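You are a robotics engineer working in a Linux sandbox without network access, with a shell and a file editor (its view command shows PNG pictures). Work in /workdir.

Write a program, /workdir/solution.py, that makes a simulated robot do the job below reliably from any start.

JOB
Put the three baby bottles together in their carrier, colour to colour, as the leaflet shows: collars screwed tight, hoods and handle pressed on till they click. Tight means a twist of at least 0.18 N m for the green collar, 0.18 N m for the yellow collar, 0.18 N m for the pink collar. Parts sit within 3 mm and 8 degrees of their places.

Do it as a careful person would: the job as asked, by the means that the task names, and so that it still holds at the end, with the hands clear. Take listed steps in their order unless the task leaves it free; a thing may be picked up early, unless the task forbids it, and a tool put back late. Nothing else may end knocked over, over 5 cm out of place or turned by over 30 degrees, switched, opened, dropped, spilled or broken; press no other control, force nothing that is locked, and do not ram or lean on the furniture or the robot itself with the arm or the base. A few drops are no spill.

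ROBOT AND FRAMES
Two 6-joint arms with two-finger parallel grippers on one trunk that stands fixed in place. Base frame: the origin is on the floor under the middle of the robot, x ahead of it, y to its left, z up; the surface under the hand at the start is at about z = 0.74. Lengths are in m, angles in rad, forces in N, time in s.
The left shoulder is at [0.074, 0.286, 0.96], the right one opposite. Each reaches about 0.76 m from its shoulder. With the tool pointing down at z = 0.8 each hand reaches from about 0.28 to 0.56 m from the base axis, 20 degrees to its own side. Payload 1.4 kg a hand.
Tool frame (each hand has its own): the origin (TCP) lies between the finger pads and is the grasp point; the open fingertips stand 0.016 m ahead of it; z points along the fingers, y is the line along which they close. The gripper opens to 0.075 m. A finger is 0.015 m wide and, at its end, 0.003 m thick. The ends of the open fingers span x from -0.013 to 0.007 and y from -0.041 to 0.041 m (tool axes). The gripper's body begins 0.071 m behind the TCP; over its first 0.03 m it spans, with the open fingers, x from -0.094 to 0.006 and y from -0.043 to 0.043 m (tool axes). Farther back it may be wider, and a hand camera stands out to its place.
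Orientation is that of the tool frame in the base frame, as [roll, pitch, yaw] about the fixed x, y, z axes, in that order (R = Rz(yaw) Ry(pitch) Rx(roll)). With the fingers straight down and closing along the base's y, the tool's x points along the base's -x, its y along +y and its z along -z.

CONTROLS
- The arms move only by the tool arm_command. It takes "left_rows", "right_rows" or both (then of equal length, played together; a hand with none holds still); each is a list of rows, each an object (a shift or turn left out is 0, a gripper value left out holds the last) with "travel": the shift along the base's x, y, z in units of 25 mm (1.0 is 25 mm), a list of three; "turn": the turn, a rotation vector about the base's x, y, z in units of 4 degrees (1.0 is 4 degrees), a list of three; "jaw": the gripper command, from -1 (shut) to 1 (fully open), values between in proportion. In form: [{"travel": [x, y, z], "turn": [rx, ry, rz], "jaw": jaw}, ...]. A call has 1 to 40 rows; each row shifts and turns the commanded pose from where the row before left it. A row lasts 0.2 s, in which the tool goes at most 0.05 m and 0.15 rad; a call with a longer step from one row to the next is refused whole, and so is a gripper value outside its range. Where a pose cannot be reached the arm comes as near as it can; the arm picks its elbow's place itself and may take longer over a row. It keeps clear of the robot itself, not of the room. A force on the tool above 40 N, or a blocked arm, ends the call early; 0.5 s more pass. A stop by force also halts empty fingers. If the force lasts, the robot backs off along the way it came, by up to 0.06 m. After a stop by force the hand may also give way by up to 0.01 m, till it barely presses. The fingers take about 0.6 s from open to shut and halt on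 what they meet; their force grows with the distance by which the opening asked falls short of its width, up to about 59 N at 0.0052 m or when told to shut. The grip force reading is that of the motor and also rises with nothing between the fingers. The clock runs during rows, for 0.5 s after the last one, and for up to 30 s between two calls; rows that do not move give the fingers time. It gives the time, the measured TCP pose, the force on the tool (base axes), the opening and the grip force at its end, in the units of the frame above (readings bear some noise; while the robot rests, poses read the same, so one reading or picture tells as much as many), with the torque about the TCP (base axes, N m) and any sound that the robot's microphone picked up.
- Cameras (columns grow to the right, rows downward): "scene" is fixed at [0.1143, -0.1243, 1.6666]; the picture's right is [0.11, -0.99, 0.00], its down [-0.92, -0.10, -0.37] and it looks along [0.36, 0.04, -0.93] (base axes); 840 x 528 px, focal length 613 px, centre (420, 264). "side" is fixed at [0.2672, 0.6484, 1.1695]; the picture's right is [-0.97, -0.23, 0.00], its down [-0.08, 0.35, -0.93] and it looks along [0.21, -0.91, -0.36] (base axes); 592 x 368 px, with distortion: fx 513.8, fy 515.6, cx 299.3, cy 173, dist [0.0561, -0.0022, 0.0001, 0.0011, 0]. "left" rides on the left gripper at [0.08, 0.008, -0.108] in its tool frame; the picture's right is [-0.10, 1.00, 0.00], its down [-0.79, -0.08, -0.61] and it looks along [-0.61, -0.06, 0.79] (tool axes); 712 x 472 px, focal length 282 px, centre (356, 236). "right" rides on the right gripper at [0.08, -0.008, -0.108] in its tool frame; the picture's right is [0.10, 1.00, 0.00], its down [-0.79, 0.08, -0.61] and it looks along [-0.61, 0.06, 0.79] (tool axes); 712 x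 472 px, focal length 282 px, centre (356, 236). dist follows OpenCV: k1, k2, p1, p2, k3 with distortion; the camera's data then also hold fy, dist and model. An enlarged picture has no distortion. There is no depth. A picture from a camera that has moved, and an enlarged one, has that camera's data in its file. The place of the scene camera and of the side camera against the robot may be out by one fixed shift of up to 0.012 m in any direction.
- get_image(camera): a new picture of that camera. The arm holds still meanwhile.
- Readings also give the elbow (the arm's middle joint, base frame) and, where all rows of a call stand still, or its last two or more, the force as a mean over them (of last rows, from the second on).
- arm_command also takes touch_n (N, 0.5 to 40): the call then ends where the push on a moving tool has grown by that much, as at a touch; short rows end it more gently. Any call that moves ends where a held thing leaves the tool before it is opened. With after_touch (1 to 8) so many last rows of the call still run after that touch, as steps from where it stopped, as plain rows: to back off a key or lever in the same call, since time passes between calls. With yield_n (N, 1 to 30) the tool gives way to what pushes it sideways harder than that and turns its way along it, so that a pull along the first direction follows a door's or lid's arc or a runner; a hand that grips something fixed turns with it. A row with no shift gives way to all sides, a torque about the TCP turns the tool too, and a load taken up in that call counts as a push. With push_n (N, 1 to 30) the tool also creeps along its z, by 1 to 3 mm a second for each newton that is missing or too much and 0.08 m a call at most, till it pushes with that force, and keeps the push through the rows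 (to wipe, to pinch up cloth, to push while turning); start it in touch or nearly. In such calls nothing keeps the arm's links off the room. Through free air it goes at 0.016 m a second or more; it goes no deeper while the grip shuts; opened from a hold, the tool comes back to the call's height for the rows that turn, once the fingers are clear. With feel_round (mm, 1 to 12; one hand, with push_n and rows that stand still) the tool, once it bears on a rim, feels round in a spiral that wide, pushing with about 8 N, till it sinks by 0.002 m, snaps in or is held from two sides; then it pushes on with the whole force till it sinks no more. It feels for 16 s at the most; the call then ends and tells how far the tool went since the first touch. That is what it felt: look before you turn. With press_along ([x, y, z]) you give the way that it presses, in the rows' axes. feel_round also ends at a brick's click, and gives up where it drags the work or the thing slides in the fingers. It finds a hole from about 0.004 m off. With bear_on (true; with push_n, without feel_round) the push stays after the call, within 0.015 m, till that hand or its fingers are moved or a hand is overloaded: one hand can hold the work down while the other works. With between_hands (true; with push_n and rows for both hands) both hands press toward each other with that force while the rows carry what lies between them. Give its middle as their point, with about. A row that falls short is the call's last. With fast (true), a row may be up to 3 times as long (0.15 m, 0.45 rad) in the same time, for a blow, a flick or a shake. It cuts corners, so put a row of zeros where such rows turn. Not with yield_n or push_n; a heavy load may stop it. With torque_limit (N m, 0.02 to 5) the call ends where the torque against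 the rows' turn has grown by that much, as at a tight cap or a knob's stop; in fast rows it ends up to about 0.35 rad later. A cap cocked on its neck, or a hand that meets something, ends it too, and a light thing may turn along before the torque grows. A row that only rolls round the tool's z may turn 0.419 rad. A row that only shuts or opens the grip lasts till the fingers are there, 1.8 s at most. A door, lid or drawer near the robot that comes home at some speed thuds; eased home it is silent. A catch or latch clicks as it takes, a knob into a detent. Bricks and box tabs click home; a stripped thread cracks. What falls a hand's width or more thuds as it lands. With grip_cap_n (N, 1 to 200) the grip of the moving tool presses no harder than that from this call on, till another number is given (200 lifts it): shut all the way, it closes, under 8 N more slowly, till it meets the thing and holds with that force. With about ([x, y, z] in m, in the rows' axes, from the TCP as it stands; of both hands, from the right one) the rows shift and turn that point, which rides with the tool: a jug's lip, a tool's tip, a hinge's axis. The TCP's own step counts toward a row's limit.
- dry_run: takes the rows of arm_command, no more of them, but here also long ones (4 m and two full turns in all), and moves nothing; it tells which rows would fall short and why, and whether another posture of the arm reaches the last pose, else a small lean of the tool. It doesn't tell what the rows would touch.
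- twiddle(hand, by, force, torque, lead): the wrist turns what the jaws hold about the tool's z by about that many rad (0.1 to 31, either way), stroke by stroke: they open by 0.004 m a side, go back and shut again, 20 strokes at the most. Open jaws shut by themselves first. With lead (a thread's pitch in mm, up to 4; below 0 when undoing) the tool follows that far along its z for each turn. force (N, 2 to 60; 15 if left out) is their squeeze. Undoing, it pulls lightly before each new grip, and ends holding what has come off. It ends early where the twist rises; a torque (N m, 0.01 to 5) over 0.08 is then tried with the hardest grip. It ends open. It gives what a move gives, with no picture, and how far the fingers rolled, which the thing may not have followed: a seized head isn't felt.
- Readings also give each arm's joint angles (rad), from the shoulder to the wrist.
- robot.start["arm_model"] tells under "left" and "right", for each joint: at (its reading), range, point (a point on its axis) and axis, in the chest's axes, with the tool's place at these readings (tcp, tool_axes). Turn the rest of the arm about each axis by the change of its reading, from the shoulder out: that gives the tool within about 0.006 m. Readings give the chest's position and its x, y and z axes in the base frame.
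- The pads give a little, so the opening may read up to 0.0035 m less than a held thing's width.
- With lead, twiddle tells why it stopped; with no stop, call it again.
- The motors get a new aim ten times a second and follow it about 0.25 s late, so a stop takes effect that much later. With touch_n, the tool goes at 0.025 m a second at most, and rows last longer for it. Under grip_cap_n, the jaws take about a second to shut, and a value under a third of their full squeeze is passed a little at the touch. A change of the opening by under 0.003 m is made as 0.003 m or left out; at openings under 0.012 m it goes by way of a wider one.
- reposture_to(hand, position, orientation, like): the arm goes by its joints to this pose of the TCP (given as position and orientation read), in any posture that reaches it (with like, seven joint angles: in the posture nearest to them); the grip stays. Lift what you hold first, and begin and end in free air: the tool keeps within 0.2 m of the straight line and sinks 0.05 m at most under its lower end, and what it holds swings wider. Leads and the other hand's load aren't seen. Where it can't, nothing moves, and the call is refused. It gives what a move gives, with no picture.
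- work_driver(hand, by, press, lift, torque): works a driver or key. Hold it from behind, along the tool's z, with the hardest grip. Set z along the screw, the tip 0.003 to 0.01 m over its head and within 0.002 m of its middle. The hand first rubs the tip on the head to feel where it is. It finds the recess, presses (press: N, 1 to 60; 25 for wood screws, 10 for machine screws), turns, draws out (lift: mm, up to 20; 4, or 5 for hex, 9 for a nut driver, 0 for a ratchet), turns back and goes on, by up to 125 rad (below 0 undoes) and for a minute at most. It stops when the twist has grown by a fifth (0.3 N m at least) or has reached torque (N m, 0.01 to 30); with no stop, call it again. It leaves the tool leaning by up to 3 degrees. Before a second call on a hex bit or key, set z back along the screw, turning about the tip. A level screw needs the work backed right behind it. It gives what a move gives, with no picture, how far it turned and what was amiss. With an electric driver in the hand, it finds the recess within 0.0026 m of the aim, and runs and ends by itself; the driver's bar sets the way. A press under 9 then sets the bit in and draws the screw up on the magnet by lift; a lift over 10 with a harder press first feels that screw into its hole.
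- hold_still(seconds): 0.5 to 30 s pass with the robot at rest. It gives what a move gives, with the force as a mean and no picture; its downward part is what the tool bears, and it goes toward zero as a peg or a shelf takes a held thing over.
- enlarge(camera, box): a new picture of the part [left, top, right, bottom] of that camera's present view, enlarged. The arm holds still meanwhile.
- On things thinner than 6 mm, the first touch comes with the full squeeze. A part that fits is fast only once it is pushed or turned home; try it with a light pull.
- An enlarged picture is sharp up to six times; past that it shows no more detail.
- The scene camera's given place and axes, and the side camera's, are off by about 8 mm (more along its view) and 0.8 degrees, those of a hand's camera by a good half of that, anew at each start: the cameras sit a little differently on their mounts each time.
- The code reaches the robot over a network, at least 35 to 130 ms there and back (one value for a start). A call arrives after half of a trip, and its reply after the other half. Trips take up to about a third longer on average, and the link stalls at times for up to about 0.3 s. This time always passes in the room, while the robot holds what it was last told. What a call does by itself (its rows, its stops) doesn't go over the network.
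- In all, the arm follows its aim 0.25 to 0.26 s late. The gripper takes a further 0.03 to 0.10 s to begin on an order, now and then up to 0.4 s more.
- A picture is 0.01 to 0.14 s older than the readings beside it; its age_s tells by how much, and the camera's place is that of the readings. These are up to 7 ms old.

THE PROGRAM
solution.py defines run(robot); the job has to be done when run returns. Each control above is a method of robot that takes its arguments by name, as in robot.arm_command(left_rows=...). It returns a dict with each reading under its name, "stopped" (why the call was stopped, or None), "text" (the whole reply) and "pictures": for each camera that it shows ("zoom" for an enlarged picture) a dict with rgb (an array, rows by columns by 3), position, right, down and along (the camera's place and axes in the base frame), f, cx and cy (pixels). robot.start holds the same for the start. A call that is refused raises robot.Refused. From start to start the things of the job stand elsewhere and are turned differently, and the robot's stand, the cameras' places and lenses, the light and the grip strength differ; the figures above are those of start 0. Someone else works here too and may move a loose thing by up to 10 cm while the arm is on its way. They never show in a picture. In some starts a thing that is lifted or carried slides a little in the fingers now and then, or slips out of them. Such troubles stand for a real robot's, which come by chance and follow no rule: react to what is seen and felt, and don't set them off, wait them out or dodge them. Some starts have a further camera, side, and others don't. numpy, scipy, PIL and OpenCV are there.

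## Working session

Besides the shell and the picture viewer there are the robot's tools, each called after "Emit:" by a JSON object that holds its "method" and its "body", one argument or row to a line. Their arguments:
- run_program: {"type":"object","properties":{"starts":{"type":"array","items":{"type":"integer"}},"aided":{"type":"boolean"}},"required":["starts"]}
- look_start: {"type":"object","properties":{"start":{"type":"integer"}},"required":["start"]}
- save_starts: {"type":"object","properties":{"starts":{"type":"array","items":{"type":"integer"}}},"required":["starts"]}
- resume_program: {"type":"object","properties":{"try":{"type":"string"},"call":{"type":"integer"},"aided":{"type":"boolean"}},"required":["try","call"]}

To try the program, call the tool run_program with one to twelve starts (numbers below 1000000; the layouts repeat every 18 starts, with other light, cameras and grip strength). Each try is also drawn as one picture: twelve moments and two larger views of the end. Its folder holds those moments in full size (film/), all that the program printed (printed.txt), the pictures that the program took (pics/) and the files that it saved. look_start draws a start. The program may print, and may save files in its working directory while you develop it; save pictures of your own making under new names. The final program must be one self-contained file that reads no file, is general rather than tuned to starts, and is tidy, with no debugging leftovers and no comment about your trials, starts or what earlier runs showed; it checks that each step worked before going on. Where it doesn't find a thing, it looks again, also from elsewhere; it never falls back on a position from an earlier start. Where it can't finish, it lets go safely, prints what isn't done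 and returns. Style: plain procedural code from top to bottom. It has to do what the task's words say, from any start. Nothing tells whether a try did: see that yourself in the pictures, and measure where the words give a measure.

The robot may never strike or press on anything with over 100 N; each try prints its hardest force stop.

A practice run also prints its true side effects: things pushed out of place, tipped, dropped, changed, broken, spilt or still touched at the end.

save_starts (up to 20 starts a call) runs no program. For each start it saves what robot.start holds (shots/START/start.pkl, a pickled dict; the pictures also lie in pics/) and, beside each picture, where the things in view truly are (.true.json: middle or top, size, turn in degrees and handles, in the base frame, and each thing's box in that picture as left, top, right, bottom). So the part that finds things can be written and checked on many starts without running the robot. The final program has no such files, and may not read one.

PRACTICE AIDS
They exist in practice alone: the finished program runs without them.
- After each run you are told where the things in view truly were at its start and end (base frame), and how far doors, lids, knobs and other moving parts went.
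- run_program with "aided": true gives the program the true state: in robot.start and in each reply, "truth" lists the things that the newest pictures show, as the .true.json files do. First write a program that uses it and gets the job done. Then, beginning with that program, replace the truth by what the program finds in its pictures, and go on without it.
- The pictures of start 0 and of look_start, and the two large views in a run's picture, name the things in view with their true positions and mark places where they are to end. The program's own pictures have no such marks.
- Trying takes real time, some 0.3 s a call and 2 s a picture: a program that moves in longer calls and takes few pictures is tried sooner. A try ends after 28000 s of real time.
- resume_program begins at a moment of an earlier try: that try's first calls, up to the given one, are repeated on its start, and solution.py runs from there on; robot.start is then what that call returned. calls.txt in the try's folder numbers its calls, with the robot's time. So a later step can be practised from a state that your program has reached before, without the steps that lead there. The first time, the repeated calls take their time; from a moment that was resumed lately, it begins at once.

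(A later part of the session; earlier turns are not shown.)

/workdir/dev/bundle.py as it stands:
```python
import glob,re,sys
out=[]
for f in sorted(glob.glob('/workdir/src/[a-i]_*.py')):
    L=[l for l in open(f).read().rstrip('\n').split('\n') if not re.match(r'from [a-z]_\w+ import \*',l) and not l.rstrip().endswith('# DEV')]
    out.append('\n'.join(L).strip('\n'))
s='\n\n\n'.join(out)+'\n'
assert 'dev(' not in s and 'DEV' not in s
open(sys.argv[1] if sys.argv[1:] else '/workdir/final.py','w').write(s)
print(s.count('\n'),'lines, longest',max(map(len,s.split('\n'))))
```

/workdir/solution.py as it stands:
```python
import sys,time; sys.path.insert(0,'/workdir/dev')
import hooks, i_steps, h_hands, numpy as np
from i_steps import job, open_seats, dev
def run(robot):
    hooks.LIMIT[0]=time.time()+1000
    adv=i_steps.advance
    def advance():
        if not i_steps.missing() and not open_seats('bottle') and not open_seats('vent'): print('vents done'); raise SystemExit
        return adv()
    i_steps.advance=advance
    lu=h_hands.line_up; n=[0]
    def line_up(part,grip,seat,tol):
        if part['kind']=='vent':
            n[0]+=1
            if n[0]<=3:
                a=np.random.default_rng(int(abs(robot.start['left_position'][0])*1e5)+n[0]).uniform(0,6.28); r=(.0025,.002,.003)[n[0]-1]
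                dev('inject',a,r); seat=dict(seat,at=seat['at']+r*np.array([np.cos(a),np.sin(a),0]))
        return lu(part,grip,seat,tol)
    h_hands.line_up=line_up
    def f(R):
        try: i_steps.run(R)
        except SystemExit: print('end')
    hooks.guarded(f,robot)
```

Emit:
{"method": "run_program", "body": {
  "starts": [3609,729,737,730,722,736,720,724,726,731,733],
  "aided": true
}}

```text
start 3609: the program ran to its end; ended at 564 s after 358 calls; force stops 0; side effects: none; picture: runs/062_start3609/film.png
truly, at the start (base frame, m): bottle carrier middle [0.577, -0.041, 0.753], turned -89.0 degrees; green baby bottle middle [0.678, -0.091, 0.796], turned 72.0 degrees; vent insert middle [0.691, 0.011, 0.749], turned 72.0 degrees; bottle teat middle [0.471, 0.056, 0.758], turned -146.0 degrees; yellow baby bottle middle [0.348, -0.131, 0.796], turned -104.0 degrees; vent insert middle [0.552, -0.213, 0.749], turned 67.0 degrees; bottle teat middle [0.569, 0.118, 0.758], turned 165.0 degrees; pink baby bottle middle [0.406, 0.171, 0.796], turned 63.0 degrees; vent insert middle [0.326, -0.25, 0.749], turned -136.0 degrees; bottle teat middle [0.384, 0.081, 0.758], turned -65.0 degrees; green collar middle [0.473, -0.117, 0.749], turned -145.0 degrees; green hood middle [0.671, -0.258, 0.763], turned -82.0 degrees; yellow collar middle [0.319, 0.019, 0.749], turned 178.0 degrees; yellow hood middle [0.598, -0.289, 0.763], turned -96.0 degrees; pink collar middle [0.464, -0.02, 0.749], turned -180.0 degrees; pink hood middle [0.437, -0.24, 0.763], turned 92.0 degrees
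truly, at the end (base frame, m): bottle carrier middle [0.576, -0.041, 0.753], turned -89.0 degrees; green baby bottle middle [0.556, 0.034, 0.803], turned 87.0 degrees; vent insert middle [0.557, -0.04, 0.857], turned -31.0 degrees; bottle teat middle [0.471, 0.056, 0.758], turned -146.0 degrees; yellow baby bottle middle [0.557, -0.04, 0.803], turned -147.0 degrees; vent insert middle [0.557, -0.117, 0.857], turned 105.0 degrees; bottle teat middle [0.401, 0.02, 0.758], turned 65.0 degrees; pink baby bottle middle [0.557, -0.117, 0.803], turned 19.0 degrees; vent insert middle [0.555, 0.034, 0.857], turned -69.0 degrees; bottle teat middle [0.384, 0.081, 0.758], turned -65.0 degrees; green collar middle [0.473, -0.117, 0.749], turned -145.0 degrees; green hood middle [0.671, -0.258, 0.763], turned -82.0 degrees; yellow collar middle [0.319, 0.019, 0.749], turned 178.0 degrees; yellow hood middle [0.598, -0.289, 0.763], turned -96.0 degrees; pink collar middle [0.464, -0.02, 0.749], turned -180.0 degrees; pink hood middle [0.437, -0.24, 0.763], turned 92.0 degrees
Making the blue vent easier to take.
c22 SHIFT amber teat [0.571 0.121 0.74 ] [-0.  0.  1.] cost=10.96 hand=left tilt=0.63 turn=1.05 0.0085 <shift c22>
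c38 FORGET amber teat [0.401 0.022 0.739]
Looking for the amber teat.
Making the blue vent easier to take.
c46 SHIFT blue vent [0.692 0.017 0.74 ] [0. 0. 1.] cost=15.35 hand=left tilt=0.84 turn=-0.17 0.0060 <shift c46>
c66 FORGET blue vent [ 0.381 -0.04   0.741]
Looking for the blue vent.
c265 ASKEW blue vent 1.0 5.6 15.5 0.86 TRUE [0.558, -0.117] z0.847 y105.0 t15
The vent is stuck askew in the pink bottle.
vents done
end
real 915s calls 358 cpu 92 rss 241

start 729: the program ran to its end; ended at 640 s after 409 calls; force stops 0; side effects: none; picture: runs/062_start729/film.png
truly, at the start (base frame, m): bottle carrier middle [0.577, -0.041, 0.753], turned -89.0 degrees; green baby bottle middle [0.678, -0.091, 0.796], turned 72.0 degrees; vent insert middle [0.691, 0.011, 0.749], turned 72.0 degrees; bottle teat middle [0.471, 0.056, 0.758], turned -146.0 degrees; yellow baby bottle middle [0.348, -0.131, 0.796], turned -104.0 degrees; vent insert middle [0.552, -0.213, 0.749], turned 67.0 degrees; bottle teat middle [0.569, 0.118, 0.758], turned 165.0 degrees; pink baby bottle middle [0.406, 0.171, 0.796], turned 63.0 degrees; vent insert middle [0.326, -0.25, 0.749], turned -136.0 degrees; bottle teat middle [0.384, 0.081, 0.758], turned -65.0 degrees; green collar middle [0.473, -0.117, 0.749], turned -145.0 degrees; green hood middle [0.671, -0.258, 0.763], turned -82.0 degrees; yellow collar middle [0.319, 0.019, 0.749], turned 178.0 degrees; yellow hood middle [0.598, -0.289, 0.763], turned -96.0 degrees; pink collar middle [0.464, -0.02, 0.749], turned -180.0 degrees; pink hood middle [0.437, -0.24, 0.763], turned 92.0 degrees
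truly, at the end (base frame, m): bottle carrier middle [0.577, -0.041, 0.753], turned -89.0 degrees; green baby bottle middle [0.555, 0.035, 0.803], turned 88.0 degrees; vent insert middle [0.557, -0.042, 0.857], turned -53.0 degrees; bottle teat middle [0.471, 0.056, 0.758], turned -146.0 degrees; yellow baby bottle middle [0.557, -0.042, 0.803], turned -82.0 degrees; vent insert middle [0.558, -0.117, 0.857], turned 104.0 degrees; bottle teat middle [0.401, 0.022, 0.758], turned 64.0 degrees; pink baby bottle middle [0.558, -0.117, 0.803], turned 9.0 degrees; vent insert middle [0.326, -0.25, 0.749], turned -136.0 degrees; bottle teat middle [0.384, 0.081, 0.758], turned -65.0 degrees; green collar middle [0.473, -0.117, 0.749], turned -145.0 degrees; green hood middle [0.671, -0.258, 0.763], turned -82.0 degrees; yellow collar middle [0.319, 0.019, 0.749], turned 178.0 degrees; yellow hood middle [0.598, -0.289, 0.763], turned -96.0 degrees; pink collar middle [0.464, -0.02, 0.749], turned -180.0 degrees; pink hood middle [0.437, -0.24, 0.763], turned 92.0 degrees
Making the blue vent easier to take.
c43 SHIFT amber teat [0.569 0.117 0.74 ] [-0.  0.  1.] cost=10.95 hand=left tilt=0.63 turn=1.05 0.0085 <shift c43>
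c58 FORGET amber teat [0.398 0.02  0.74 ]
Looking for the amber teat.
Making the blue vent easier to take.
c75 SHIFT blue vent [0.69  0.008 0.74 ] [0. 0. 1.] cost=15.06 hand=left tilt=0.84 turn=-0.17 0.0060 <shift c75>
c104 BALK blue vent left 0.77 None
Making the blue vent easier to take.
c106 SHIFT blue vent [0.69  0.008 0.74 ] [0.    0.001 1.   ] cost=20.62 hand=left tilt=0.84 turn=-0.17 0.0060 <shift c106>
c122 ASTRAY left [-0.7  0.1  0.3  1.7 -0.5  0.2]
c126 FORGET blue vent [ 0.381 -0.04   0.741]
Looking for the blue vent.
c337 ASKEW blue vent 1.4 6.7 17.6 0.91 TRUE [0.559, -0.117] z0.847 y103.0 t18
The vent is stuck askew in the pink bottle.
c384 ASKEW blue vent 1.3 6.3 17.5 0.92 TRUE [0.558, -0.043] z0.847 y-54.0 t18
The vent is stuck askew in the yellow bottle.
end
real 1001s calls 409 cpu 145 rss 241

start 737: the program ran to its end; ended at 460 s after 314 calls; force stops 0; side effects: none; picture: runs/062_start737/film.png
truly, at the start (base frame, m): bottle carrier middle [0.582, -0.055, 0.753], turned -90.0 degrees; green baby bottle middle [0.683, -0.047, 0.796], turned -179.0 degrees; vent insert middle [0.673, -0.183, 0.749], turned 83.0 degrees; bottle teat middle [0.528, 0.165, 0.758], turned -50.0 degrees; yellow baby bottle middle [0.42, 0.19, 0.796], turned -17.0 degrees; vent insert middle [0.477, -0.122, 0.749], turned 156.0 degrees; bottle teat middle [0.491, -0.022, 0.758], turned 8.0 degrees; pink baby bottle middle [0.614, 0.177, 0.796], turned 37.0 degrees; vent insert middle [0.319, -0.143, 0.749], turned -106.0 degrees; bottle teat middle [0.564, 0.104, 0.758], turned 117.0 degrees; green collar middle [0.404, -0.161, 0.749], turned 64.0 degrees; green hood middle [0.641, -0.276, 0.763], turned 112.0 degrees; yellow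 collar middle [0.448, 0.069, 0.749], turned -173.0 degrees; yellow hood middle [0.475, -0.198, 0.763], turned 5.0 degrees; pink collar middle [0.407, -0.061, 0.749], turned -28.0 degrees; pink hood middle [0.566, -0.299, 0.763], turned -9.0 degrees
truly, at the end (base frame, m): bottle carrier middle [0.583, -0.055, 0.753], turned -90.0 degrees; green baby bottle middle [0.562, 0.021, 0.803], turned -169.0 degrees; vent insert middle [0.563, -0.055, 0.857], turned 66.0 degrees; bottle teat middle [0.528, 0.165, 0.758], turned -50.0 degrees; yellow baby bottle middle [0.563, -0.055, 0.803], turned -95.0 degrees; vent insert middle [0.563, -0.13, 0.857], turned 170.0 degrees; bottle teat middle [0.491, -0.022, 0.758], turned 8.0 degrees; pink baby bottle middle [0.563, -0.131, 0.803], turned -22.0 degrees; vent insert middle [0.563, 0.021, 0.857], turned -16.0 degrees; bottle teat middle [0.564, 0.104, 0.758], turned 117.0 degrees; green collar middle [0.404, -0.161, 0.749], turned 64.0 degrees; green hood middle [0.641, -0.276, 0.763], turned 112.0 degrees; yellow collar middle [0.448, 0.069, 0.749], turned -173.0 degrees; yellow hood middle [0.475, -0.198, 0.763], turned 5.0 degrees; pink collar middle [0.407, -0.061, 0.749], turned -28.0 degrees; pink hood middle [0.566, -0.299, 0.763], turned -9.0 degrees
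c182 ASKEW blue vent 1.4 6.5 18.1 0.90 TRUE [0.563, -0.131] z0.847 y171.0 t18
The vent is stuck askew in the pink bottle.
c204 ASKEW blue vent 1.0 6.3 17.5 0.95 TRUE [0.564, -0.131] z0.847 y170.0 t18
c256 ASKEW blue vent 1.6 6.2 16.9 0.93 TRUE [0.563, -0.054] z0.847 y67.0 t17
The vent is stuck askew in the yellow bottle.
vents done
end
real 800s calls 314 cpu 80 rss 241

start 730: the program ran to its end; ended at 523 s after 325 calls; force stops 0; side effects: none; picture: runs/062_start730/film.png
truly, at the start (base frame, m): bottle carrier middle [0.584, -0.011, 0.753], turned -88.0 degrees; green baby bottle middle [0.527, 0.159, 0.796], turned 83.0 degrees; vent insert middle [0.453, -0.111, 0.749], turned -17.0 degrees; bottle teat middle [0.51, 0.232, 0.758], turned -42.0 degrees; yellow baby bottle middle [0.345, 0.16, 0.796], turned -157.0 degrees; vent insert middle [0.524, -0.169, 0.749], turned -134.0 degrees; bottle teat middle [0.434, 0.187, 0.758], turned -14.0 degrees; pink baby bottle middle [0.7, -0.019, 0.796], turned 6.0 degrees; vent insert middle [0.322, -0.061, 0.749], turned 89.0 degrees; bottle teat middle [0.632, 0.152, 0.758], turned -156.0 degrees; green collar middle [0.448, -0.025, 0.749], turned 6.0 degrees; green hood middle [0.616, -0.175, 0.763], turned 90.0 degrees; yellow collar middle [0.373, 0.037, 0.749], turned -91.0 degrees; yellow hood middle [0.703, -0.129, 0.763], turned -8.0 degrees; pink collar middle [0.466, 0.054, 0.749], turned 67.0 degrees; pink hood middle [0.384, -0.16, 0.763], turned -43.0 degrees
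truly, at the end (base frame, m): bottle carrier middle [0.583, -0.011, 0.753], turned -88.0 degrees; green baby bottle middle [0.56, 0.065, 0.803], turned 86.0 degrees; vent insert middle [0.56, 0.064, 0.857], turned -6.0 degrees; bottle teat middle [0.51, 0.232, 0.758], turned -42.0 degrees; yellow baby bottle middle [0.563, -0.011, 0.803], turned 95.0 degrees; vent insert middle [0.566, -0.087, 0.857], turned -108.0 degrees; bottle teat middle [0.434, 0.187, 0.758], turned -14.0 degrees; pink baby bottle middle [0.566, -0.087, 0.803], turned -4.0 degrees; vent insert middle [0.563, -0.011, 0.857], turned -176.0 degrees; bottle teat middle [0.632, 0.152, 0.758], turned -156.0 degrees; green collar middle [0.448, -0.025, 0.749], turned 6.0 degrees; green hood middle [0.616, -0.175, 0.763], turned 90.0 degrees; yellow collar middle [0.373, 0.037, 0.749], turned -91.0 degrees; yellow hood middle [0.703, -0.129, 0.763], turned -8.0 degrees; pink collar middle [0.466, 0.054, 0.749], turned 67.0 degrees; pink hood middle [0.384, -0.16, 0.763], turned -43.0 degrees
c192 ASKEW blue vent 1.4 6.6 18.6 0.98 TRUE [0.56, 0.064] z0.847 y-7.0 t19
The vent is stuck askew in the green bottle.
c302 ASKEW blue vent 1.5 5.8 17.4 0.93 TRUE [0.563, -0.011] z0.848 y-176.0 t18
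The vent is stuck askew in the yellow bottle.
vents done
end
real 780s calls 325 cpu 79 rss 241

start 722: the program ran to its end; ended at 578 s after 309 calls; force stops 0; side effects: none; picture: runs/062_start722/film.png
truly, at the start (base frame, m): bottle carrier middle [0.582, -0.005, 0.753], turned -90.0 degrees; green baby bottle middle [0.615, 0.189, 0.796], turned 56.0 degrees; vent insert middle [0.717, 0.006, 0.749], turned 16.0 degrees; bottle teat middle [0.495, 0.222, 0.758], turned 109.0 degrees; yellow baby bottle middle [0.382, 0.203, 0.796], turned 130.0 degrees; vent insert middle [0.442, 0.073, 0.749], turned 161.0 degrees; bottle teat middle [0.523, 0.154, 0.758], turned -112.0 degrees; pink baby bottle middle [0.692, 0.081, 0.796], turned -176.0 degrees; vent insert middle [0.345, -0.125, 0.749], turned 114.0 degrees; bottle teat middle [0.433, -0.054, 0.758], turned 159.0 degrees; green collar middle [0.389, -0.25, 0.749], turned -95.0 degrees; green hood middle [0.677, -0.159, 0.763], turned 12.0 degrees; yellow collar middle [0.372, 0.051, 0.749], turned -24.0 degrees; yellow hood middle [0.509, -0.253, 0.763], turned 165.0 degrees; pink collar middle [0.45, -0.18, 0.749], turned 172.0 degrees; pink hood middle [0.325, -0.32, 0.763], turned 106.0 degrees
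truly, at the end (base frame, m): bottle carrier middle [0.58, -0.007, 0.753], turned -91.0 degrees; green baby bottle middle [0.56, 0.069, 0.803], turned -1.0 degrees; vent insert middle [0.685, -0.069, 0.749], turned 48.0 degrees; bottle teat middle [0.495, 0.222, 0.758], turned 109.0 degrees; yellow baby bottle middle [0.561, -0.008, 0.803], turned 33.0 degrees; vent insert middle [0.56, -0.083, 0.857], turned 117.0 degrees; bottle teat middle [0.523, 0.154, 0.758], turned -112.0 degrees; pink baby bottle middle [0.56, -0.083, 0.803], turned 102.0 degrees; vent insert middle [0.56, 0.069, 0.857], turned 175.0 degrees; bottle teat middle [0.433, -0.054, 0.758], turned 159.0 degrees; green collar middle [0.389, -0.25, 0.749], turned -95.0 degrees; green hood middle [0.677, -0.159, 0.763], turned 12.0 degrees; yellow collar middle [0.372, 0.051, 0.749], turned -24.0 degrees; yellow hood middle [0.509, -0.253, 0.763], turned 165.0 degrees; pink collar middle [0.45, -0.18, 0.749], turned 172.0 degrees; pink hood middle [0.325, -0.32, 0.763], turned 106.0 degrees
Making the blue vent easier to take.
c32 SHIFT pink bottle [0.694 0.079 0.74 ] [-0.001  0.001  1.   ] cost=4.06 hand=left tilt=0.89 turn=0.17 0.0620 <shift c32>
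c48 FORGET pink bottle [0.46 0.   0.74]
Looking for the pink bottle.
Making the blue vent easier to take.
c56 SHIFT green bottle [0.618 0.187 0.74 ] [-0.001 -0.     1.   ] cost=4.38 hand=left tilt=0.73 turn=0.52 0.0620 <shift c56>
c75 FORGET green bottle [ 0.419 -0.122  0.741]
Looking for the green bottle.
Making the blue vent easier to take.
c83 SWEEP blue vent (np.float64(15.39309959307046), ('left', -1, np.float64(-0.17453292519943295), np.float64(1.0471975511965976), 0.084)) <sweep c83>
c95 FORGET blue vent [0.721 0.003 0.74 ]
Looking for the blue vent.
Making the blue vent easier to take.
c308 SHIFT white handle [ 0.59  -0.156  0.74 ] [ 0. -0.  1.] cost=2.49 hand=right tilt=0.63 turn=0.0000 0.16 <shift c308>
end
real 1001s calls 309 cpu 199 rss 241

start 736: the program ran to its end; ended at 450 s after 300 calls; force stops 0; side effects: none; picture: runs/062_start736/film.png
truly, at the start (base frame, m): bottle carrier middle [0.486, -0.032, 0.753], turned -89.0 degrees; green baby bottle middle [0.585, 0.044, 0.796], turned -80.0 degrees; vent insert middle [0.339, -0.28, 0.749], turned 124.0 degrees; bottle teat middle [0.345, 0.044, 0.758], turned -80.0 degrees; yellow baby bottle middle [0.35, 0.118, 0.796], turned -161.0 degrees; vent insert middle [0.25, 0.194, 0.749], turned -17.0 degrees; bottle teat middle [0.225, 0.133, 0.758], turned -61.0 degrees; pink baby bottle middle [0.441, 0.146, 0.796], turned -99.0 degrees; vent insert middle [0.347, -0.032, 0.749], turned 22.0 degrees; bottle teat middle [0.237, -0.065, 0.758], turned 145.0 degrees; green collar middle [0.449, -0.193, 0.749], turned -101.0 degrees; green hood middle [0.563, -0.305, 0.763], turned -57.0 degrees; yellow collar middle [0.379, -0.113, 0.749], turned 70.0 degrees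; yellow hood middle [0.286, -0.139, 0.763], turned 164.0 degrees; pink collar middle [0.545, 0.159, 0.749], turned -64.0 degrees; pink hood middle [0.598, -0.159, 0.763], turned -166.0 degrees
truly, at the end (base frame, m): bottle carrier middle [0.486, -0.032, 0.753], turned -89.0 degrees; green baby bottle middle [0.466, 0.044, 0.803], turned -71.0 degrees; vent insert middle [0.467, -0.033, 0.857], turned 166.0 degrees; bottle teat middle [0.345, 0.044, 0.758], turned -80.0 degrees; yellow baby bottle middle [0.466, -0.033, 0.803], turned -141.0 degrees; vent insert middle [0.467, -0.109, 0.857], turned -83.0 degrees; bottle teat middle [0.225, 0.133, 0.758], turned -61.0 degrees; pink baby bottle middle [0.467, -0.108, 0.803], turned -73.0 degrees; vent insert middle [0.466, 0.043, 0.857], turned 26.0 degrees; bottle teat middle [0.237, -0.065, 0.758], turned 145.0 degrees; green collar middle [0.449, -0.193, 0.749], turned -101.0 degrees; green hood middle [0.563, -0.305, 0.763], turned -57.0 degrees; yellow collar middle [0.379, -0.113, 0.749], turned 70.0 degrees; yellow hood middle [0.286, -0.139, 0.763], turned 164.0 degrees; pink collar middle [0.545, 0.159, 0.749], turned -64.0 degrees; pink hood middle [0.598, -0.159, 0.763], turned -166.0 degrees
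c191 ASKEW blue vent 1.3 6.7 17.8 0.95 TRUE [0.466, 0.044] z0.848 y31.0 t18
The vent is stuck askew in the green bottle.
c244 ASKEW blue vent 1.7 6.2 18.2 1.00 TRUE [0.466, -0.108] z0.848 y-87.0 t18
The vent is stuck askew in the pink bottle.
vents done
end
real 741s calls 300 cpu 82 rss 241

start 720: the program ran to its end; ended at 568 s after 359 calls; force stops 0; side effects: none; picture: runs/062_start720/film.png
truly, at the start (base frame, m): bottle carrier middle [0.541, -0.102, 0.753], turned -91.0 degrees; green baby bottle middle [0.564, 0.07, 0.796], turned 32.0 degrees; vent insert middle [0.27, -0.057, 0.749], turned 95.0 degrees; bottle teat middle [0.403, 0.004, 0.758], turned 17.0 degrees; yellow baby bottle middle [0.419, 0.123, 0.796], turned 146.0 degrees; vent insert middle [0.299, -0.263, 0.749], turned 97.0 degrees; bottle teat middle [0.339, 0.101, 0.758], turned -174.0 degrees; pink baby bottle middle [0.655, 0.108, 0.796], turned -172.0 degrees; vent insert middle [0.641, -0.209, 0.749], turned 138.0 degrees; bottle teat middle [0.636, -0.132, 0.758], turned -140.0 degrees; green collar middle [0.323, 0.011, 0.749], turned -106.0 degrees; green hood middle [0.628, -0.334, 0.763], turned -98.0 degrees; yellow collar middle [0.379, -0.071, 0.749], turned 63.0 degrees; yellow hood middle [0.482, -0.278, 0.763], turned 141.0 degrees; pink collar middle [0.397, -0.252, 0.749], turned -83.0 degrees; pink hood middle [0.302, -0.17, 0.763], turned -168.0 degrees
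truly, at the end (base frame, m): bottle carrier middle [0.535, -0.102, 0.753], turned -92.0 degrees; green baby bottle middle [0.518, -0.026, 0.803], turned -11.0 degrees; vent insert middle [0.512, -0.176, 0.857], turned 40.0 degrees; bottle teat middle [0.403, 0.004, 0.758], turned 17.0 degrees; yellow baby bottle middle [0.515, -0.101, 0.803], turned 96.0 degrees; vent insert middle [0.518, -0.025, 0.857], turned 165.0 degrees; bottle teat middle [0.339, 0.101, 0.758], turned -174.0 degrees; pink baby bottle middle [0.512, -0.177, 0.803], turned 169.0 degrees; vent insert middle [0.515, -0.101, 0.857], turned 112.0 degrees; bottle teat middle [0.636, -0.132, 0.758], turned -140.0 degrees; green collar middle [0.323, 0.011, 0.749], turned -106.0 degrees; green hood middle [0.628, -0.334, 0.763], turned -98.0 degrees; yellow collar middle [0.379, -0.071, 0.749], turned 63.0 degrees; yellow hood middle [0.482, -0.278, 0.763], turned 141.0 degrees; pink collar middle [0.397, -0.252, 0.749], turned -83.0 degrees; pink hood middle [0.302, -0.17, 0.763], turned -168.0 degrees
c200 ASKEW blue vent 1.3 6.9 19.1 0.90 TRUE [0.519, -0.026] z0.848 y165.0 t19
The vent is stuck askew in the green bottle.
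c227 MOVED blue vent [ 0.272 -0.055  0.74 ] [ 0.304 -0.107  0.74 ] [v72 right ]
c262 ASKEW blue vent 1.3 7.6 17.1 0.96 TRUE [0.511, -0.176] z0.849 y40.0 t17
The vent is stuck askew in the pink bottle.
Making the blue vent easier to take.
c284 SHIFT white handle [ 0.581 -0.249  0.74 ] [-0.001 -0.     1.   ] cost=2.48 hand=right tilt=0.58 turn=0.0000 0.16 <shift c284>
c299 FORGET white handle [ 0.318 -0.101  0.741]
Looking for the white handle.
c337 ASKEW blue vent 2.4 5.9 18.6 0.83 TRUE [0.515, -0.102] z0.846 y113.0 t19
The vent is stuck askew in the yellow bottle.
vents done
end
real 863s calls 359 cpu 97 rss 241

start 724: the program ran to its end; ended at 465 s after 334 calls; force stops 0; side effects: none; picture: runs/062_start724/film.png
truly, at the start (base frame, m): bottle carrier middle [0.483, -0.005, 0.753], turned -90.0 degrees; green baby bottle middle [0.426, 0.183, 0.796], turned -94.0 degrees; vent insert middle [0.334, 0.121, 0.749], turned -102.0 degrees; bottle teat middle [0.323, 0.246, 0.758], turned -63.0 degrees; yellow baby bottle middle [0.312, 0.056, 0.796], turned -90.0 degrees; vent insert middle [0.322, -0.191, 0.749], turned -168.0 degrees; bottle teat middle [0.25, 0.211, 0.758], turned -69.0 degrees; pink baby bottle middle [0.498, 0.222, 0.796], turned -102.0 degrees; vent insert middle [0.238, -0.317, 0.749], turned 177.0 degrees; bottle teat middle [0.312, -0.254, 0.758], turned 117.0 degrees; green collar middle [0.388, -0.056, 0.749], turned 171.0 degrees; green hood middle [0.524, -0.23, 0.763], turned -78.0 degrees; yellow collar middle [0.585, -0.009, 0.749], turned 146.0 degrees; yellow hood middle [0.421, -0.236, 0.763], turned 53.0 degrees; pink collar middle [0.31, -0.068, 0.749], turned 44.0 degrees; pink hood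 middle [0.235, -0.082, 0.763], turned 27.0 degrees
truly, at the end (base frame, m): bottle carrier middle [0.482, -0.005, 0.753], turned -90.0 degrees; green baby bottle middle [0.461, 0.072, 0.803], turned -157.0 degrees; vent insert middle [0.462, -0.006, 0.857], turned -126.0 degrees; bottle teat middle [0.323, 0.246, 0.758], turned -63.0 degrees; yellow baby bottle middle [0.463, -0.005, 0.803], turned -129.0 degrees; vent insert middle [0.463, -0.081, 0.857], turned 153.0 degrees; bottle teat middle [0.25, 0.211, 0.758], turned -69.0 degrees; pink baby bottle middle [0.463, -0.081, 0.803], turned 174.0 degrees; vent insert middle [0.461, 0.072, 0.857], turned -112.0 degrees; bottle teat middle [0.312, -0.254, 0.758], turned 117.0 degrees; green collar middle [0.388, -0.056, 0.749], turned 171.0 degrees; green hood middle [0.524, -0.23, 0.763], turned -78.0 degrees; yellow collar middle [0.585, -0.009, 0.749], turned 146.0 degrees; yellow hood middle [0.421, -0.236, 0.763], turned 53.0 degrees; pink collar middle [0.31, -0.068, 0.749], turned 44.0 degrees; pink hood middle [0.235, -0.082, 0.763], turned 27.0 degrees
c244 ASKEW blue vent 1.7 6.3 19.1 0.87 TRUE [0.463, -0.082] z0.847 y153.0 t19
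The vent is stuck askew in the pink bottle.
c312 ASKEW blue vent 1.7 6.0 17.2 0.94 TRUE [0.46, 0.072] z0.848 y-112.0 t18
The vent is stuck askew in the green bottle.
vents done
end
real 724s calls 334 cpu 88 rss 241

start 726: the program ran to its end; ended at 537 s after 338 calls; force stops 0; side effects: none; picture: runs/062_start726/film.png
truly, at the start (base frame, m): bottle carrier middle [0.611, -0.124, 0.753], turned -91.0 degrees; green baby bottle middle [0.471, 0.063, 0.796], turned 66.0 degrees; vent insert middle [0.445, -0.292, 0.749], turned -98.0 degrees; bottle teat middle [0.344, -0.066, 0.758], turned 52.0 degrees; yellow baby bottle middle [0.392, 0.077, 0.796], turned 9.0 degrees; vent insert middle [0.339, -0.248, 0.749], turned 130.0 degrees; bottle teat middle [0.554, 0.041, 0.758], turned -103.0 degrees; pink baby bottle middle [0.648, 0.106, 0.796], turned 137.0 degrees; vent insert middle [0.312, -0.357, 0.749], turned 114.0 degrees; bottle teat middle [0.338, -0.148, 0.758], turned -72.0 degrees; green collar middle [0.419, -0.114, 0.749], turned 6.0 degrees; green hood middle [0.689, -0.319, 0.763], turned 38.0 degrees; yellow collar middle [0.416, -0.041, 0.749], turned 91.0 degrees; yellow hood middle [0.589, -0.343, 0.763], turned 27.0 degrees; pink collar middle [0.501, -0.089, 0.749], turned -149.0 degrees; pink hood middle [0.426, -0.203, 0.763], turned -147.0 degrees
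truly, at the end (base frame, m): bottle carrier middle [0.611, -0.124, 0.753], turned -90.0 degrees; green baby bottle middle [0.592, -0.048, 0.803], turned 20.0 degrees; vent insert middle [0.591, -0.199, 0.857], turned -47.0 degrees; bottle teat middle [0.344, -0.066, 0.758], turned 52.0 degrees; yellow baby bottle middle [0.591, -0.123, 0.803], turned -40.0 degrees; vent insert middle [0.592, -0.048, 0.857], turned -172.0 degrees; bottle teat middle [0.554, 0.041, 0.758], turned -103.0 degrees; pink baby bottle middle [0.591, -0.199, 0.803], turned 141.0 degrees; vent insert middle [0.591, -0.123, 0.857], turned 80.0 degrees; bottle teat middle [0.338, -0.148, 0.758], turned -72.0 degrees; green collar middle [0.419, -0.114, 0.749], turned 6.0 degrees; green hood middle [0.689, -0.319, 0.763], turned 38.0 degrees; yellow collar middle [0.416, -0.041, 0.749], turned 91.0 degrees; yellow hood middle [0.589, -0.343, 0.763], turned 27.0 degrees; pink collar middle [0.501, -0.089, 0.749], turned -149.0 degrees; pink hood middle [0.426, -0.203, 0.763], turned -147.0 degrees
c273 ASKEW blue vent 1.5 6.6 17.4 0.95 TRUE [0.592, -0.048] z0.848 y-172.0 t18
The vent is stuck askew in the green bottle.
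vents done
end
real 817s calls 338 cpu 72 rss 241

start 731: the program ran to its end; ended at 360 s after 250 calls; force stops 0; side effects: none; picture: runs/062_start731/film.png
truly, at the start (base frame, m): bottle carrier middle [0.532, 0.045, 0.753], turned -90.0 degrees; green baby bottle middle [0.5, 0.276, 0.796], turned -96.0 degrees; vent insert middle [0.302, 0.138, 0.749], turned -38.0 degrees; bottle teat middle [0.439, 0.193, 0.758], turned 81.0 degrees; yellow baby bottle middle [0.32, 0.248, 0.796], turned -153.0 degrees; vent insert middle [0.421, -0.055, 0.749], turned -110.0 degrees; bottle teat middle [0.322, -0.004, 0.758], turned -69.0 degrees; pink baby bottle middle [0.595, 0.276, 0.796], turned -106.0 degrees; vent insert middle [0.499, -0.132, 0.749], turned 41.0 degrees; bottle teat middle [0.375, 0.155, 0.758], turned 119.0 degrees; green collar middle [0.425, 0.021, 0.749], turned -160.0 degrees; green hood middle [0.641, 0.055, 0.763], turned 129.0 degrees; yellow collar middle [0.498, 0.211, 0.749], turned 90.0 degrees; yellow hood middle [0.581, -0.197, 0.763], turned -155.0 degrees; pink collar middle [0.298, -0.146, 0.749], turned 8.0 degrees; pink hood middle [0.389, -0.179, 0.763], turned 113.0 degrees
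truly, at the end (base frame, m): bottle carrier middle [0.532, 0.045, 0.753], turned -90.0 degrees; green baby bottle middle [0.513, 0.121, 0.803], turned -154.0 degrees; vent insert middle [0.512, 0.045, 0.857], turned -130.0 degrees; bottle teat middle [0.439, 0.193, 0.758], turned 81.0 degrees; yellow baby bottle middle [0.513, 0.045, 0.803], turned -161.0 degrees; vent insert middle [0.513, 0.121, 0.857], turned -87.0 degrees; bottle teat middle [0.322, -0.004, 0.758], turned -69.0 degrees; pink baby bottle middle [0.512, -0.03, 0.803], turned -169.0 degrees; vent insert middle [0.512, -0.03, 0.857], turned 79.0 degrees; bottle teat middle [0.375, 0.155, 0.758], turned 119.0 degrees; green collar middle [0.425, 0.021, 0.749], turned -160.0 degrees; green hood middle [0.641, 0.055, 0.763], turned 129.0 degrees; yellow collar middle [0.498, 0.211, 0.749], turned 90.0 degrees; yellow hood middle [0.581, -0.197, 0.763], turned -155.0 degrees; pink collar middle [0.298, -0.146, 0.749], turned 8.0 degrees; pink hood middle [0.389, -0.179, 0.763], turned 113.0 degrees
c228 ASKEW blue vent 1.6 5.7 17.2 0.98 TRUE [0.512, 0.045] z0.846 y-130.0 t17
The vent is stuck askew in the yellow bottle.
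vents done
end
real 603s calls 250 cpu 74 rss 241

start 733: the program ran to its end; ended at 515 s after 353 calls; force stops 0; side effects: none; picture: runs/062_start733/film.png
truly, at the start (base frame, m): bottle carrier middle [0.58, 0.055, 0.753], turned 92.0 degrees; green baby bottle middle [0.494, 0.229, 0.796], turned 27.0 degrees; vent insert middle [0.325, -0.006, 0.749], turned -49.0 degrees; bottle teat middle [0.291, 0.147, 0.758], turned 46.0 degrees; yellow baby bottle middle [0.401, 0.144, 0.796], turned -153.0 degrees; vent insert middle [0.501, -0.153, 0.749], turned 23.0 degrees; bottle teat middle [0.336, 0.226, 0.758], turned -60.0 degrees; pink baby bottle middle [0.618, 0.218, 0.796], turned 169.0 degrees; vent insert middle [0.355, -0.188, 0.749], turned -5.0 degrees; bottle teat middle [0.409, 0.244, 0.758], turned -62.0 degrees; green collar middle [0.418, 0.066, 0.749], turned -90.0 degrees; green hood middle [0.471, -0.065, 0.763], turned -162.0 degrees; yellow collar middle [0.344, -0.089, 0.749], turned -170.0 degrees; yellow hood middle [0.291, -0.221, 0.763], turned 108.0 degrees; pink collar middle [0.478, 0.148, 0.749], turned 69.0 degrees; pink hood middle [0.432, -0.146, 0.763], turned -34.0 degrees
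truly, at the end (base frame, m): bottle carrier middle [0.58, 0.055, 0.753], turned 92.0 degrees; green baby bottle middle [0.601, -0.02, 0.803], turned 44.0 degrees; vent insert middle [0.596, 0.131, 0.857], turned 21.0 degrees; bottle teat middle [0.291, 0.147, 0.758], turned 46.0 degrees; yellow baby bottle middle [0.6, 0.056, 0.803], turned 178.0 degrees; vent insert middle [0.601, -0.021, 0.857], turned 89.0 degrees; bottle teat middle [0.336, 0.226, 0.758], turned -60.0 degrees; pink baby bottle middle [0.596, 0.131, 0.803], turned 120.0 degrees; vent insert middle [0.599, 0.055, 0.857], turned 60.0 degrees; bottle teat middle [0.409, 0.244, 0.758], turned -62.0 degrees; green collar middle [0.418, 0.066, 0.749], turned -90.0 degrees; green hood middle [0.471, -0.065, 0.763], turned -162.0 degrees; yellow collar middle [0.344, -0.089, 0.749], turned -170.0 degrees; yellow hood middle [0.291, -0.221, 0.763], turned 108.0 degrees; pink collar middle [0.478, 0.148, 0.749], turned 69.0 degrees; pink hood middle [0.432, -0.146, 0.763], turned -34.0 degrees
c276 BALK blue vent right 0.0000 None
c331 ASKEW blue vent 1.2 5.8 16.6 0.86 TRUE [0.601, -0.021] z0.847 y89.0 t18
The vent is stuck askew in the green bottle.
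vents done
end
real 828s calls 353 cpu 72 rss 241
```

```bash
cd /workdir; cp final_060.py solution.py; grep -E "==|SHIFT|SWEEP|closely|sweep (from|to)|BALK|TROUBLE|carrier TRUE" runs/062_start722/log.txt | cut -c1-150; echo; grep -h "vent tip" runs/062_*/log.txt | cut -c1-70 | head -20; for s in 3609 729 737 730 736; do echo $s $(grep -E "== next .* bottle|carrier TRUE" runs/062_start$s/log.txt | cut -d' ' -f4- | cut -c1-48 | tr '\n' ';'); done; python3 dev/bundle.py; diff final.py final_060.py
```

```text
5s c1 t0 carrier TRUE [0.582, -0.005, 0.753] -90.00 get_image
137s c32 t30 SHIFT pink bottle [0.694 0.079 0.74 ] [-0.001  0.001  1.   ] cost=4.06 hand=left tilt=0.89 turn=0.17 0.0620 <shift c32>
219s c56 t94 closely pink bottle True [0.462 0.    0.74 ] [-0.006  0.005  1.   ] [v14 left te0.92/65 co0.99/100 te0.98/56 co0.98/59 ha1.00/29 ve0.96/5
273s c56 t94 SHIFT green bottle [0.618 0.187 0.74 ] [-0.001 -0.     1.   ] cost=4.38 hand=left tilt=0.73 turn=0.52 0.0620 <shift c56>
364s c83 t172 closely green bottle True [ 0.42  -0.123  0.74 ] [-0.004 -0.002  1.   ] [v22 right co0.97/69 ho1.00/68 co0.95/98 co0.93/55 ve1.00/58 te0
409s c83 t172 SWEEP blue vent (np.float64(15.39309959307046), ('left', -1, np.float64(-0.17453292519943295), np.float64(1.0471975511965976), 0.084)) <
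451s c93 t222 sweep from [ 0.9   -0.525  0.692] 0.99
457s c94 t222 carrier TRUE [0.581, -0.007, 0.753] -90.00 arm_command
457s c94 t227 sweep to [ 2.9  1.8 -3.6] [3.5, -0.9, -1.8]
482s c103 t239 closely blue vent True [ 0.689 -0.071  0.74 ] [ 0.004 -0.001  1.   ] [v27 right te0.80/41 co1.00/64 ho1.00/90 te0.83/6 ha0.96/147 co0.9
487s c103 t239 == next green bottle [ 0.42  -0.123] left 0.9 <bottle c103>
650s c163 t337 == next pink bottle [0.463 0.   ] right 1.7 <bottle c163>
715s c190 t379 == next yellow bottle [0.385 0.203] right 2.8 <bottle c190>
800s c221 t432 == next blue vent [0.445 0.072] right 1.5 <vent c221>
892s c266 t498 == next blue vent [ 0.347 -0.126] left 2.1 <vent c266>
985s c308 t567 == next blue vent [ 0.688 -0.071] left inf <vent c308>
992s c308 t567 SHIFT white handle [ 0.59  -0.156  0.74 ] [ 0. -0.  1.] cost=2.49 hand=right tilt=0.63 turn=0.0000 0.16 <shift c308>

757s c283 t440   vent tip [ 1.5  0.2 -3.8] 39.00 3
562s c219 t344   vent tip [ 2.5 -0.8 -4. ] 39.00 3
689s c280 t436   vent tip [ 0.9  0.2 -5.2] 33.00 3
851s c355 t564   vent tip [-0.6 -0.7 -5. ] 30.00 3
582s c262 t358   vent tip [ 0.  -0.1 -6.3] 30.00 3
714s c330 t461   vent tip [ 0.2  0.7 -4. ] 33.00 3
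712s c292 t462   vent tip [ 1.5  2.3 -1.2] 42.00 3
880s c355 t550   vent tip [ 0.3 -0.4 -6.6] 39.00 3
981s c402 t626   vent tip [ 0.4  0.2 -6.7] 42.00 3
541s c210 t325   vent tip [ 1.2 -0.1 -5.8] 36.00 3
769s c321 t518   vent tip [-0.1 -1.6 -1.7] 42.00 3
592s c246 t356   vent tip [-0.7  1.2 -4.5] 33.00 3
815s c349 t510   vent tip [ 0.6  0.7 -4.9] 48.00 3
547s c210 t308   vent tip [ 3.1  3.5 -0. ] 36.00 3
647s c262 t389   vent tip [ 5.4  1.3 -1.2] 36.00 3
571s c200 t299   vent tip [5.8 1.8 0.4] 36.00 3
598s c211 t310   vent tip [1.7 0.9 0.6] 36.00 6
713s c274 t400   vent tip [ 4.   2.  -2.6] 39.00 3
3609 carrier TRUE [0.577, -0.041, 0.753] -89.00 get_i;== next green bottle [ 0.681 -0.083] right 1.9 <;== next yellow bottle [ 0.349 -0.124] right 1.8 ;== next pink bottle [0.405 0.18 ] right 2.3 <bot;
729 carrier TRUE [0.577, -0.041, 0.753] -89.00 get_i;== next green bottle [ 0.677 -0.095] right 1.8 <;== next pink bottle [0.406 0.171] right 1.7 <bot;== next yellow bottle [ 0.344 -0.132] left 2.1 <;
737 carrier TRUE [0.582, -0.055, 0.753] -90.00 get_i;== next green bottle [ 0.685 -0.046] right 1.7 <;== next pink bottle [0.618 0.177] left 1.7 <bott;== next yellow bottle [0.423 0.19 ] right 2.7 <b;
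730 carrier TRUE [0.584, -0.011, 0.753] -88.00 get_i;== next pink bottle [ 0.701 -0.019] left 3.9 <bo;== next green bottle [0.527 0.161] left 1.2 <bot;== next yellow bottle [0.344 0.164] right 3.0 <b;
736 carrier TRUE [0.486, -0.032, 0.753] -89.00 get_i;== next green bottle [0.585 0.044] right 1.2 <bo;== next yellow bottle [0.351 0.119] right 1.0 <b;== next pink bottle [0.441 0.147] right 1.4 <bot;
2599 lines, longest 146
509c509
<             'holder': holder, 'local': T, 'loose': True, 'seen': 0, 'fit': 0.0, 'guesses': [], 'balks': [], 'shifts': 0, 'presses': 0}
---
>             'holder': holder, 'local': T, 'loose': True, 'seen': 0, 'fit': 0.0, 'guesses': [], 'balks': [], 'shifts': 0}
1864c1864
<     part['guesses'] = [place] + (part['guesses'] if perched(part) else [])
---
>     part['guesses'] = [place]
2079,2081d2078
<             elif middle_of(part)[2] > TABLE + 0.09 and watch(OTHER[hand], [part], middle_of(part)):
<                 loosen(part, [0.002] * 3 + [0.05, 0.05, 0])
<                 look_at([part], HANDS, middle_of(part), 0.05)
2109d2105
< FLANGE_TOP = 13 * MM
2175,2210d2170
< def is_stuck(vent, seat):
<     """Whether a vent is wedged askew in a bottle's neck."""
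<     aside, above, lean = off_seat(vent, seat)
<     return aside < 0.005 and above < 0.011 and 4 * DEG < lean < 30 * DEG and perched(vent)
< 
< 
< def press_vent_in(vent, seat):
<     """Presses a wedged vent down on its high side with the shut fingertips; lifting it would take the bottle along."""
<     costs = placing_costs(seat, GRIPS['vent'])
<     carry = best_carry(costs, costs)
<     hand, R = carry['hand'], leaning(heading(carry['hand'], seat_point(seat)) + carry['turn'], carry['tilt'])
< 
<     def goal(height):
<         foot, axis = part_pose(vent)[:3, 3], part_pose(vent)[:3, 2]
<         return pose(foot + FLANGE_TOP * axis + 0.012 * unit(UP - axis[2] * axis) + height * UP - R @ FINGERTIP, R)
< 
<     print(f"The vent is stuck askew in the {seat['base']['name']}.")
<     vent['presses'] += 1
<     rest(OTHER[hand])
<     set_jaws(hand, 0, grip_cap_n=15)
<     if travel(hand, goal(0.025)):
<         watch(OTHER[hand], [vent, seat['base']], seat_point(seat))
<         for force in (3, 6, 10):
<             if not look_at_seat(vent, seat, 0.06) or not is_stuck(vent, seat):
<                 break
<             move(hand, [goal(0.012)], 0.01)
<             look_at_seat(vent, seat, 0.06)
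<             creep(hand, goal(0.004))
<             move(hand, [goal(-0.005)], 0.002)
<             press(hand, apply(tool_pose(hand), FINGERTIP), force)
<             move(hand, [goal(0.025)], 0.01)
<             loosen(seat['base'], [0.001, 0.001, 0, 0, 0, 0])
<             if sits(vent, seat) or vent in missing():
<                 break
< 
< 
2504,2508d2463
< def behind_carrier(part):
<     ahead, aside, _ = middle_of(part) - part_pose(the('carrier'))[:3, 3]
<     return ahead > 0.05 and abs(aside) < 0.13
< 
< 
2510c2465
<     """Fits the easiest part of a kind; a bottle behind the carrier goes in before others stand in its way."""
---
>     """Fits the easiest part of a kind."""
2518,2520d2472
<         seat = next((seat for seat in seats.values() if kind == 'vent' and is_stuck(part, seat)), None)
<         if seat and part['presses'] < 3:
<             return press_vent_in(part, seat)
2531c2483
<     carry, part, seat = min(pairing, key=lambda pair: pair[0]['cost'] - 4 * (kind == 'bottle' and behind_carrier(pair[1])))
---
>     carry, part, seat = min(pairing, key=lambda pair: pair[0]['cost'])
2576,2580d2527
< def undone():
<     left = [f'{colour} {kind}' for kind in JOINTS for colour in open_seats(kind)]
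<     return left + [f'tightening the {colour} collar' for colour in COLOURS if colour not in job['tight']]
< 
< 
2582,2583c2529
<     """Works on till all is done, or till many steps in a row have got no further."""
<     while len(job['to do']) - np.argmin(job['to do']) <= 16:
---
>     for _ in range(70):
2586d2531
<         job['to do'].append(len(undone()))
2592d2536
<     job['to do'] = [len(undone())]
2599c2543,2545
<     print('Not done: ' + ', '.join(undone()) if undone() else 'All three bottles are put together in the carrier.')
---
>     undone = [f'{colour} {kind}' for kind in JOINTS for colour in open_seats(kind)]
>     undone += [f'tightening the {colour} collar' for colour in COLOURS if colour not in job['tight']]
>     print('Not done: ' + ', '.join(undone) if undone else 'All three bottles are put together in the carrier.')
```

```bash
cd /workdir; cp final.py solution.py; cp final.py final_063.py; rm -rf src_063; cp -r src src_063; python3 -c "import solution; print('ok')"; python3 -m pyflakes solution.py 2>&1 | head; grep -n -i "dev\b\|open(\|pickle\|truth" solution.py | head
```

```text
ok
python3.13: No module named pyflakes
```

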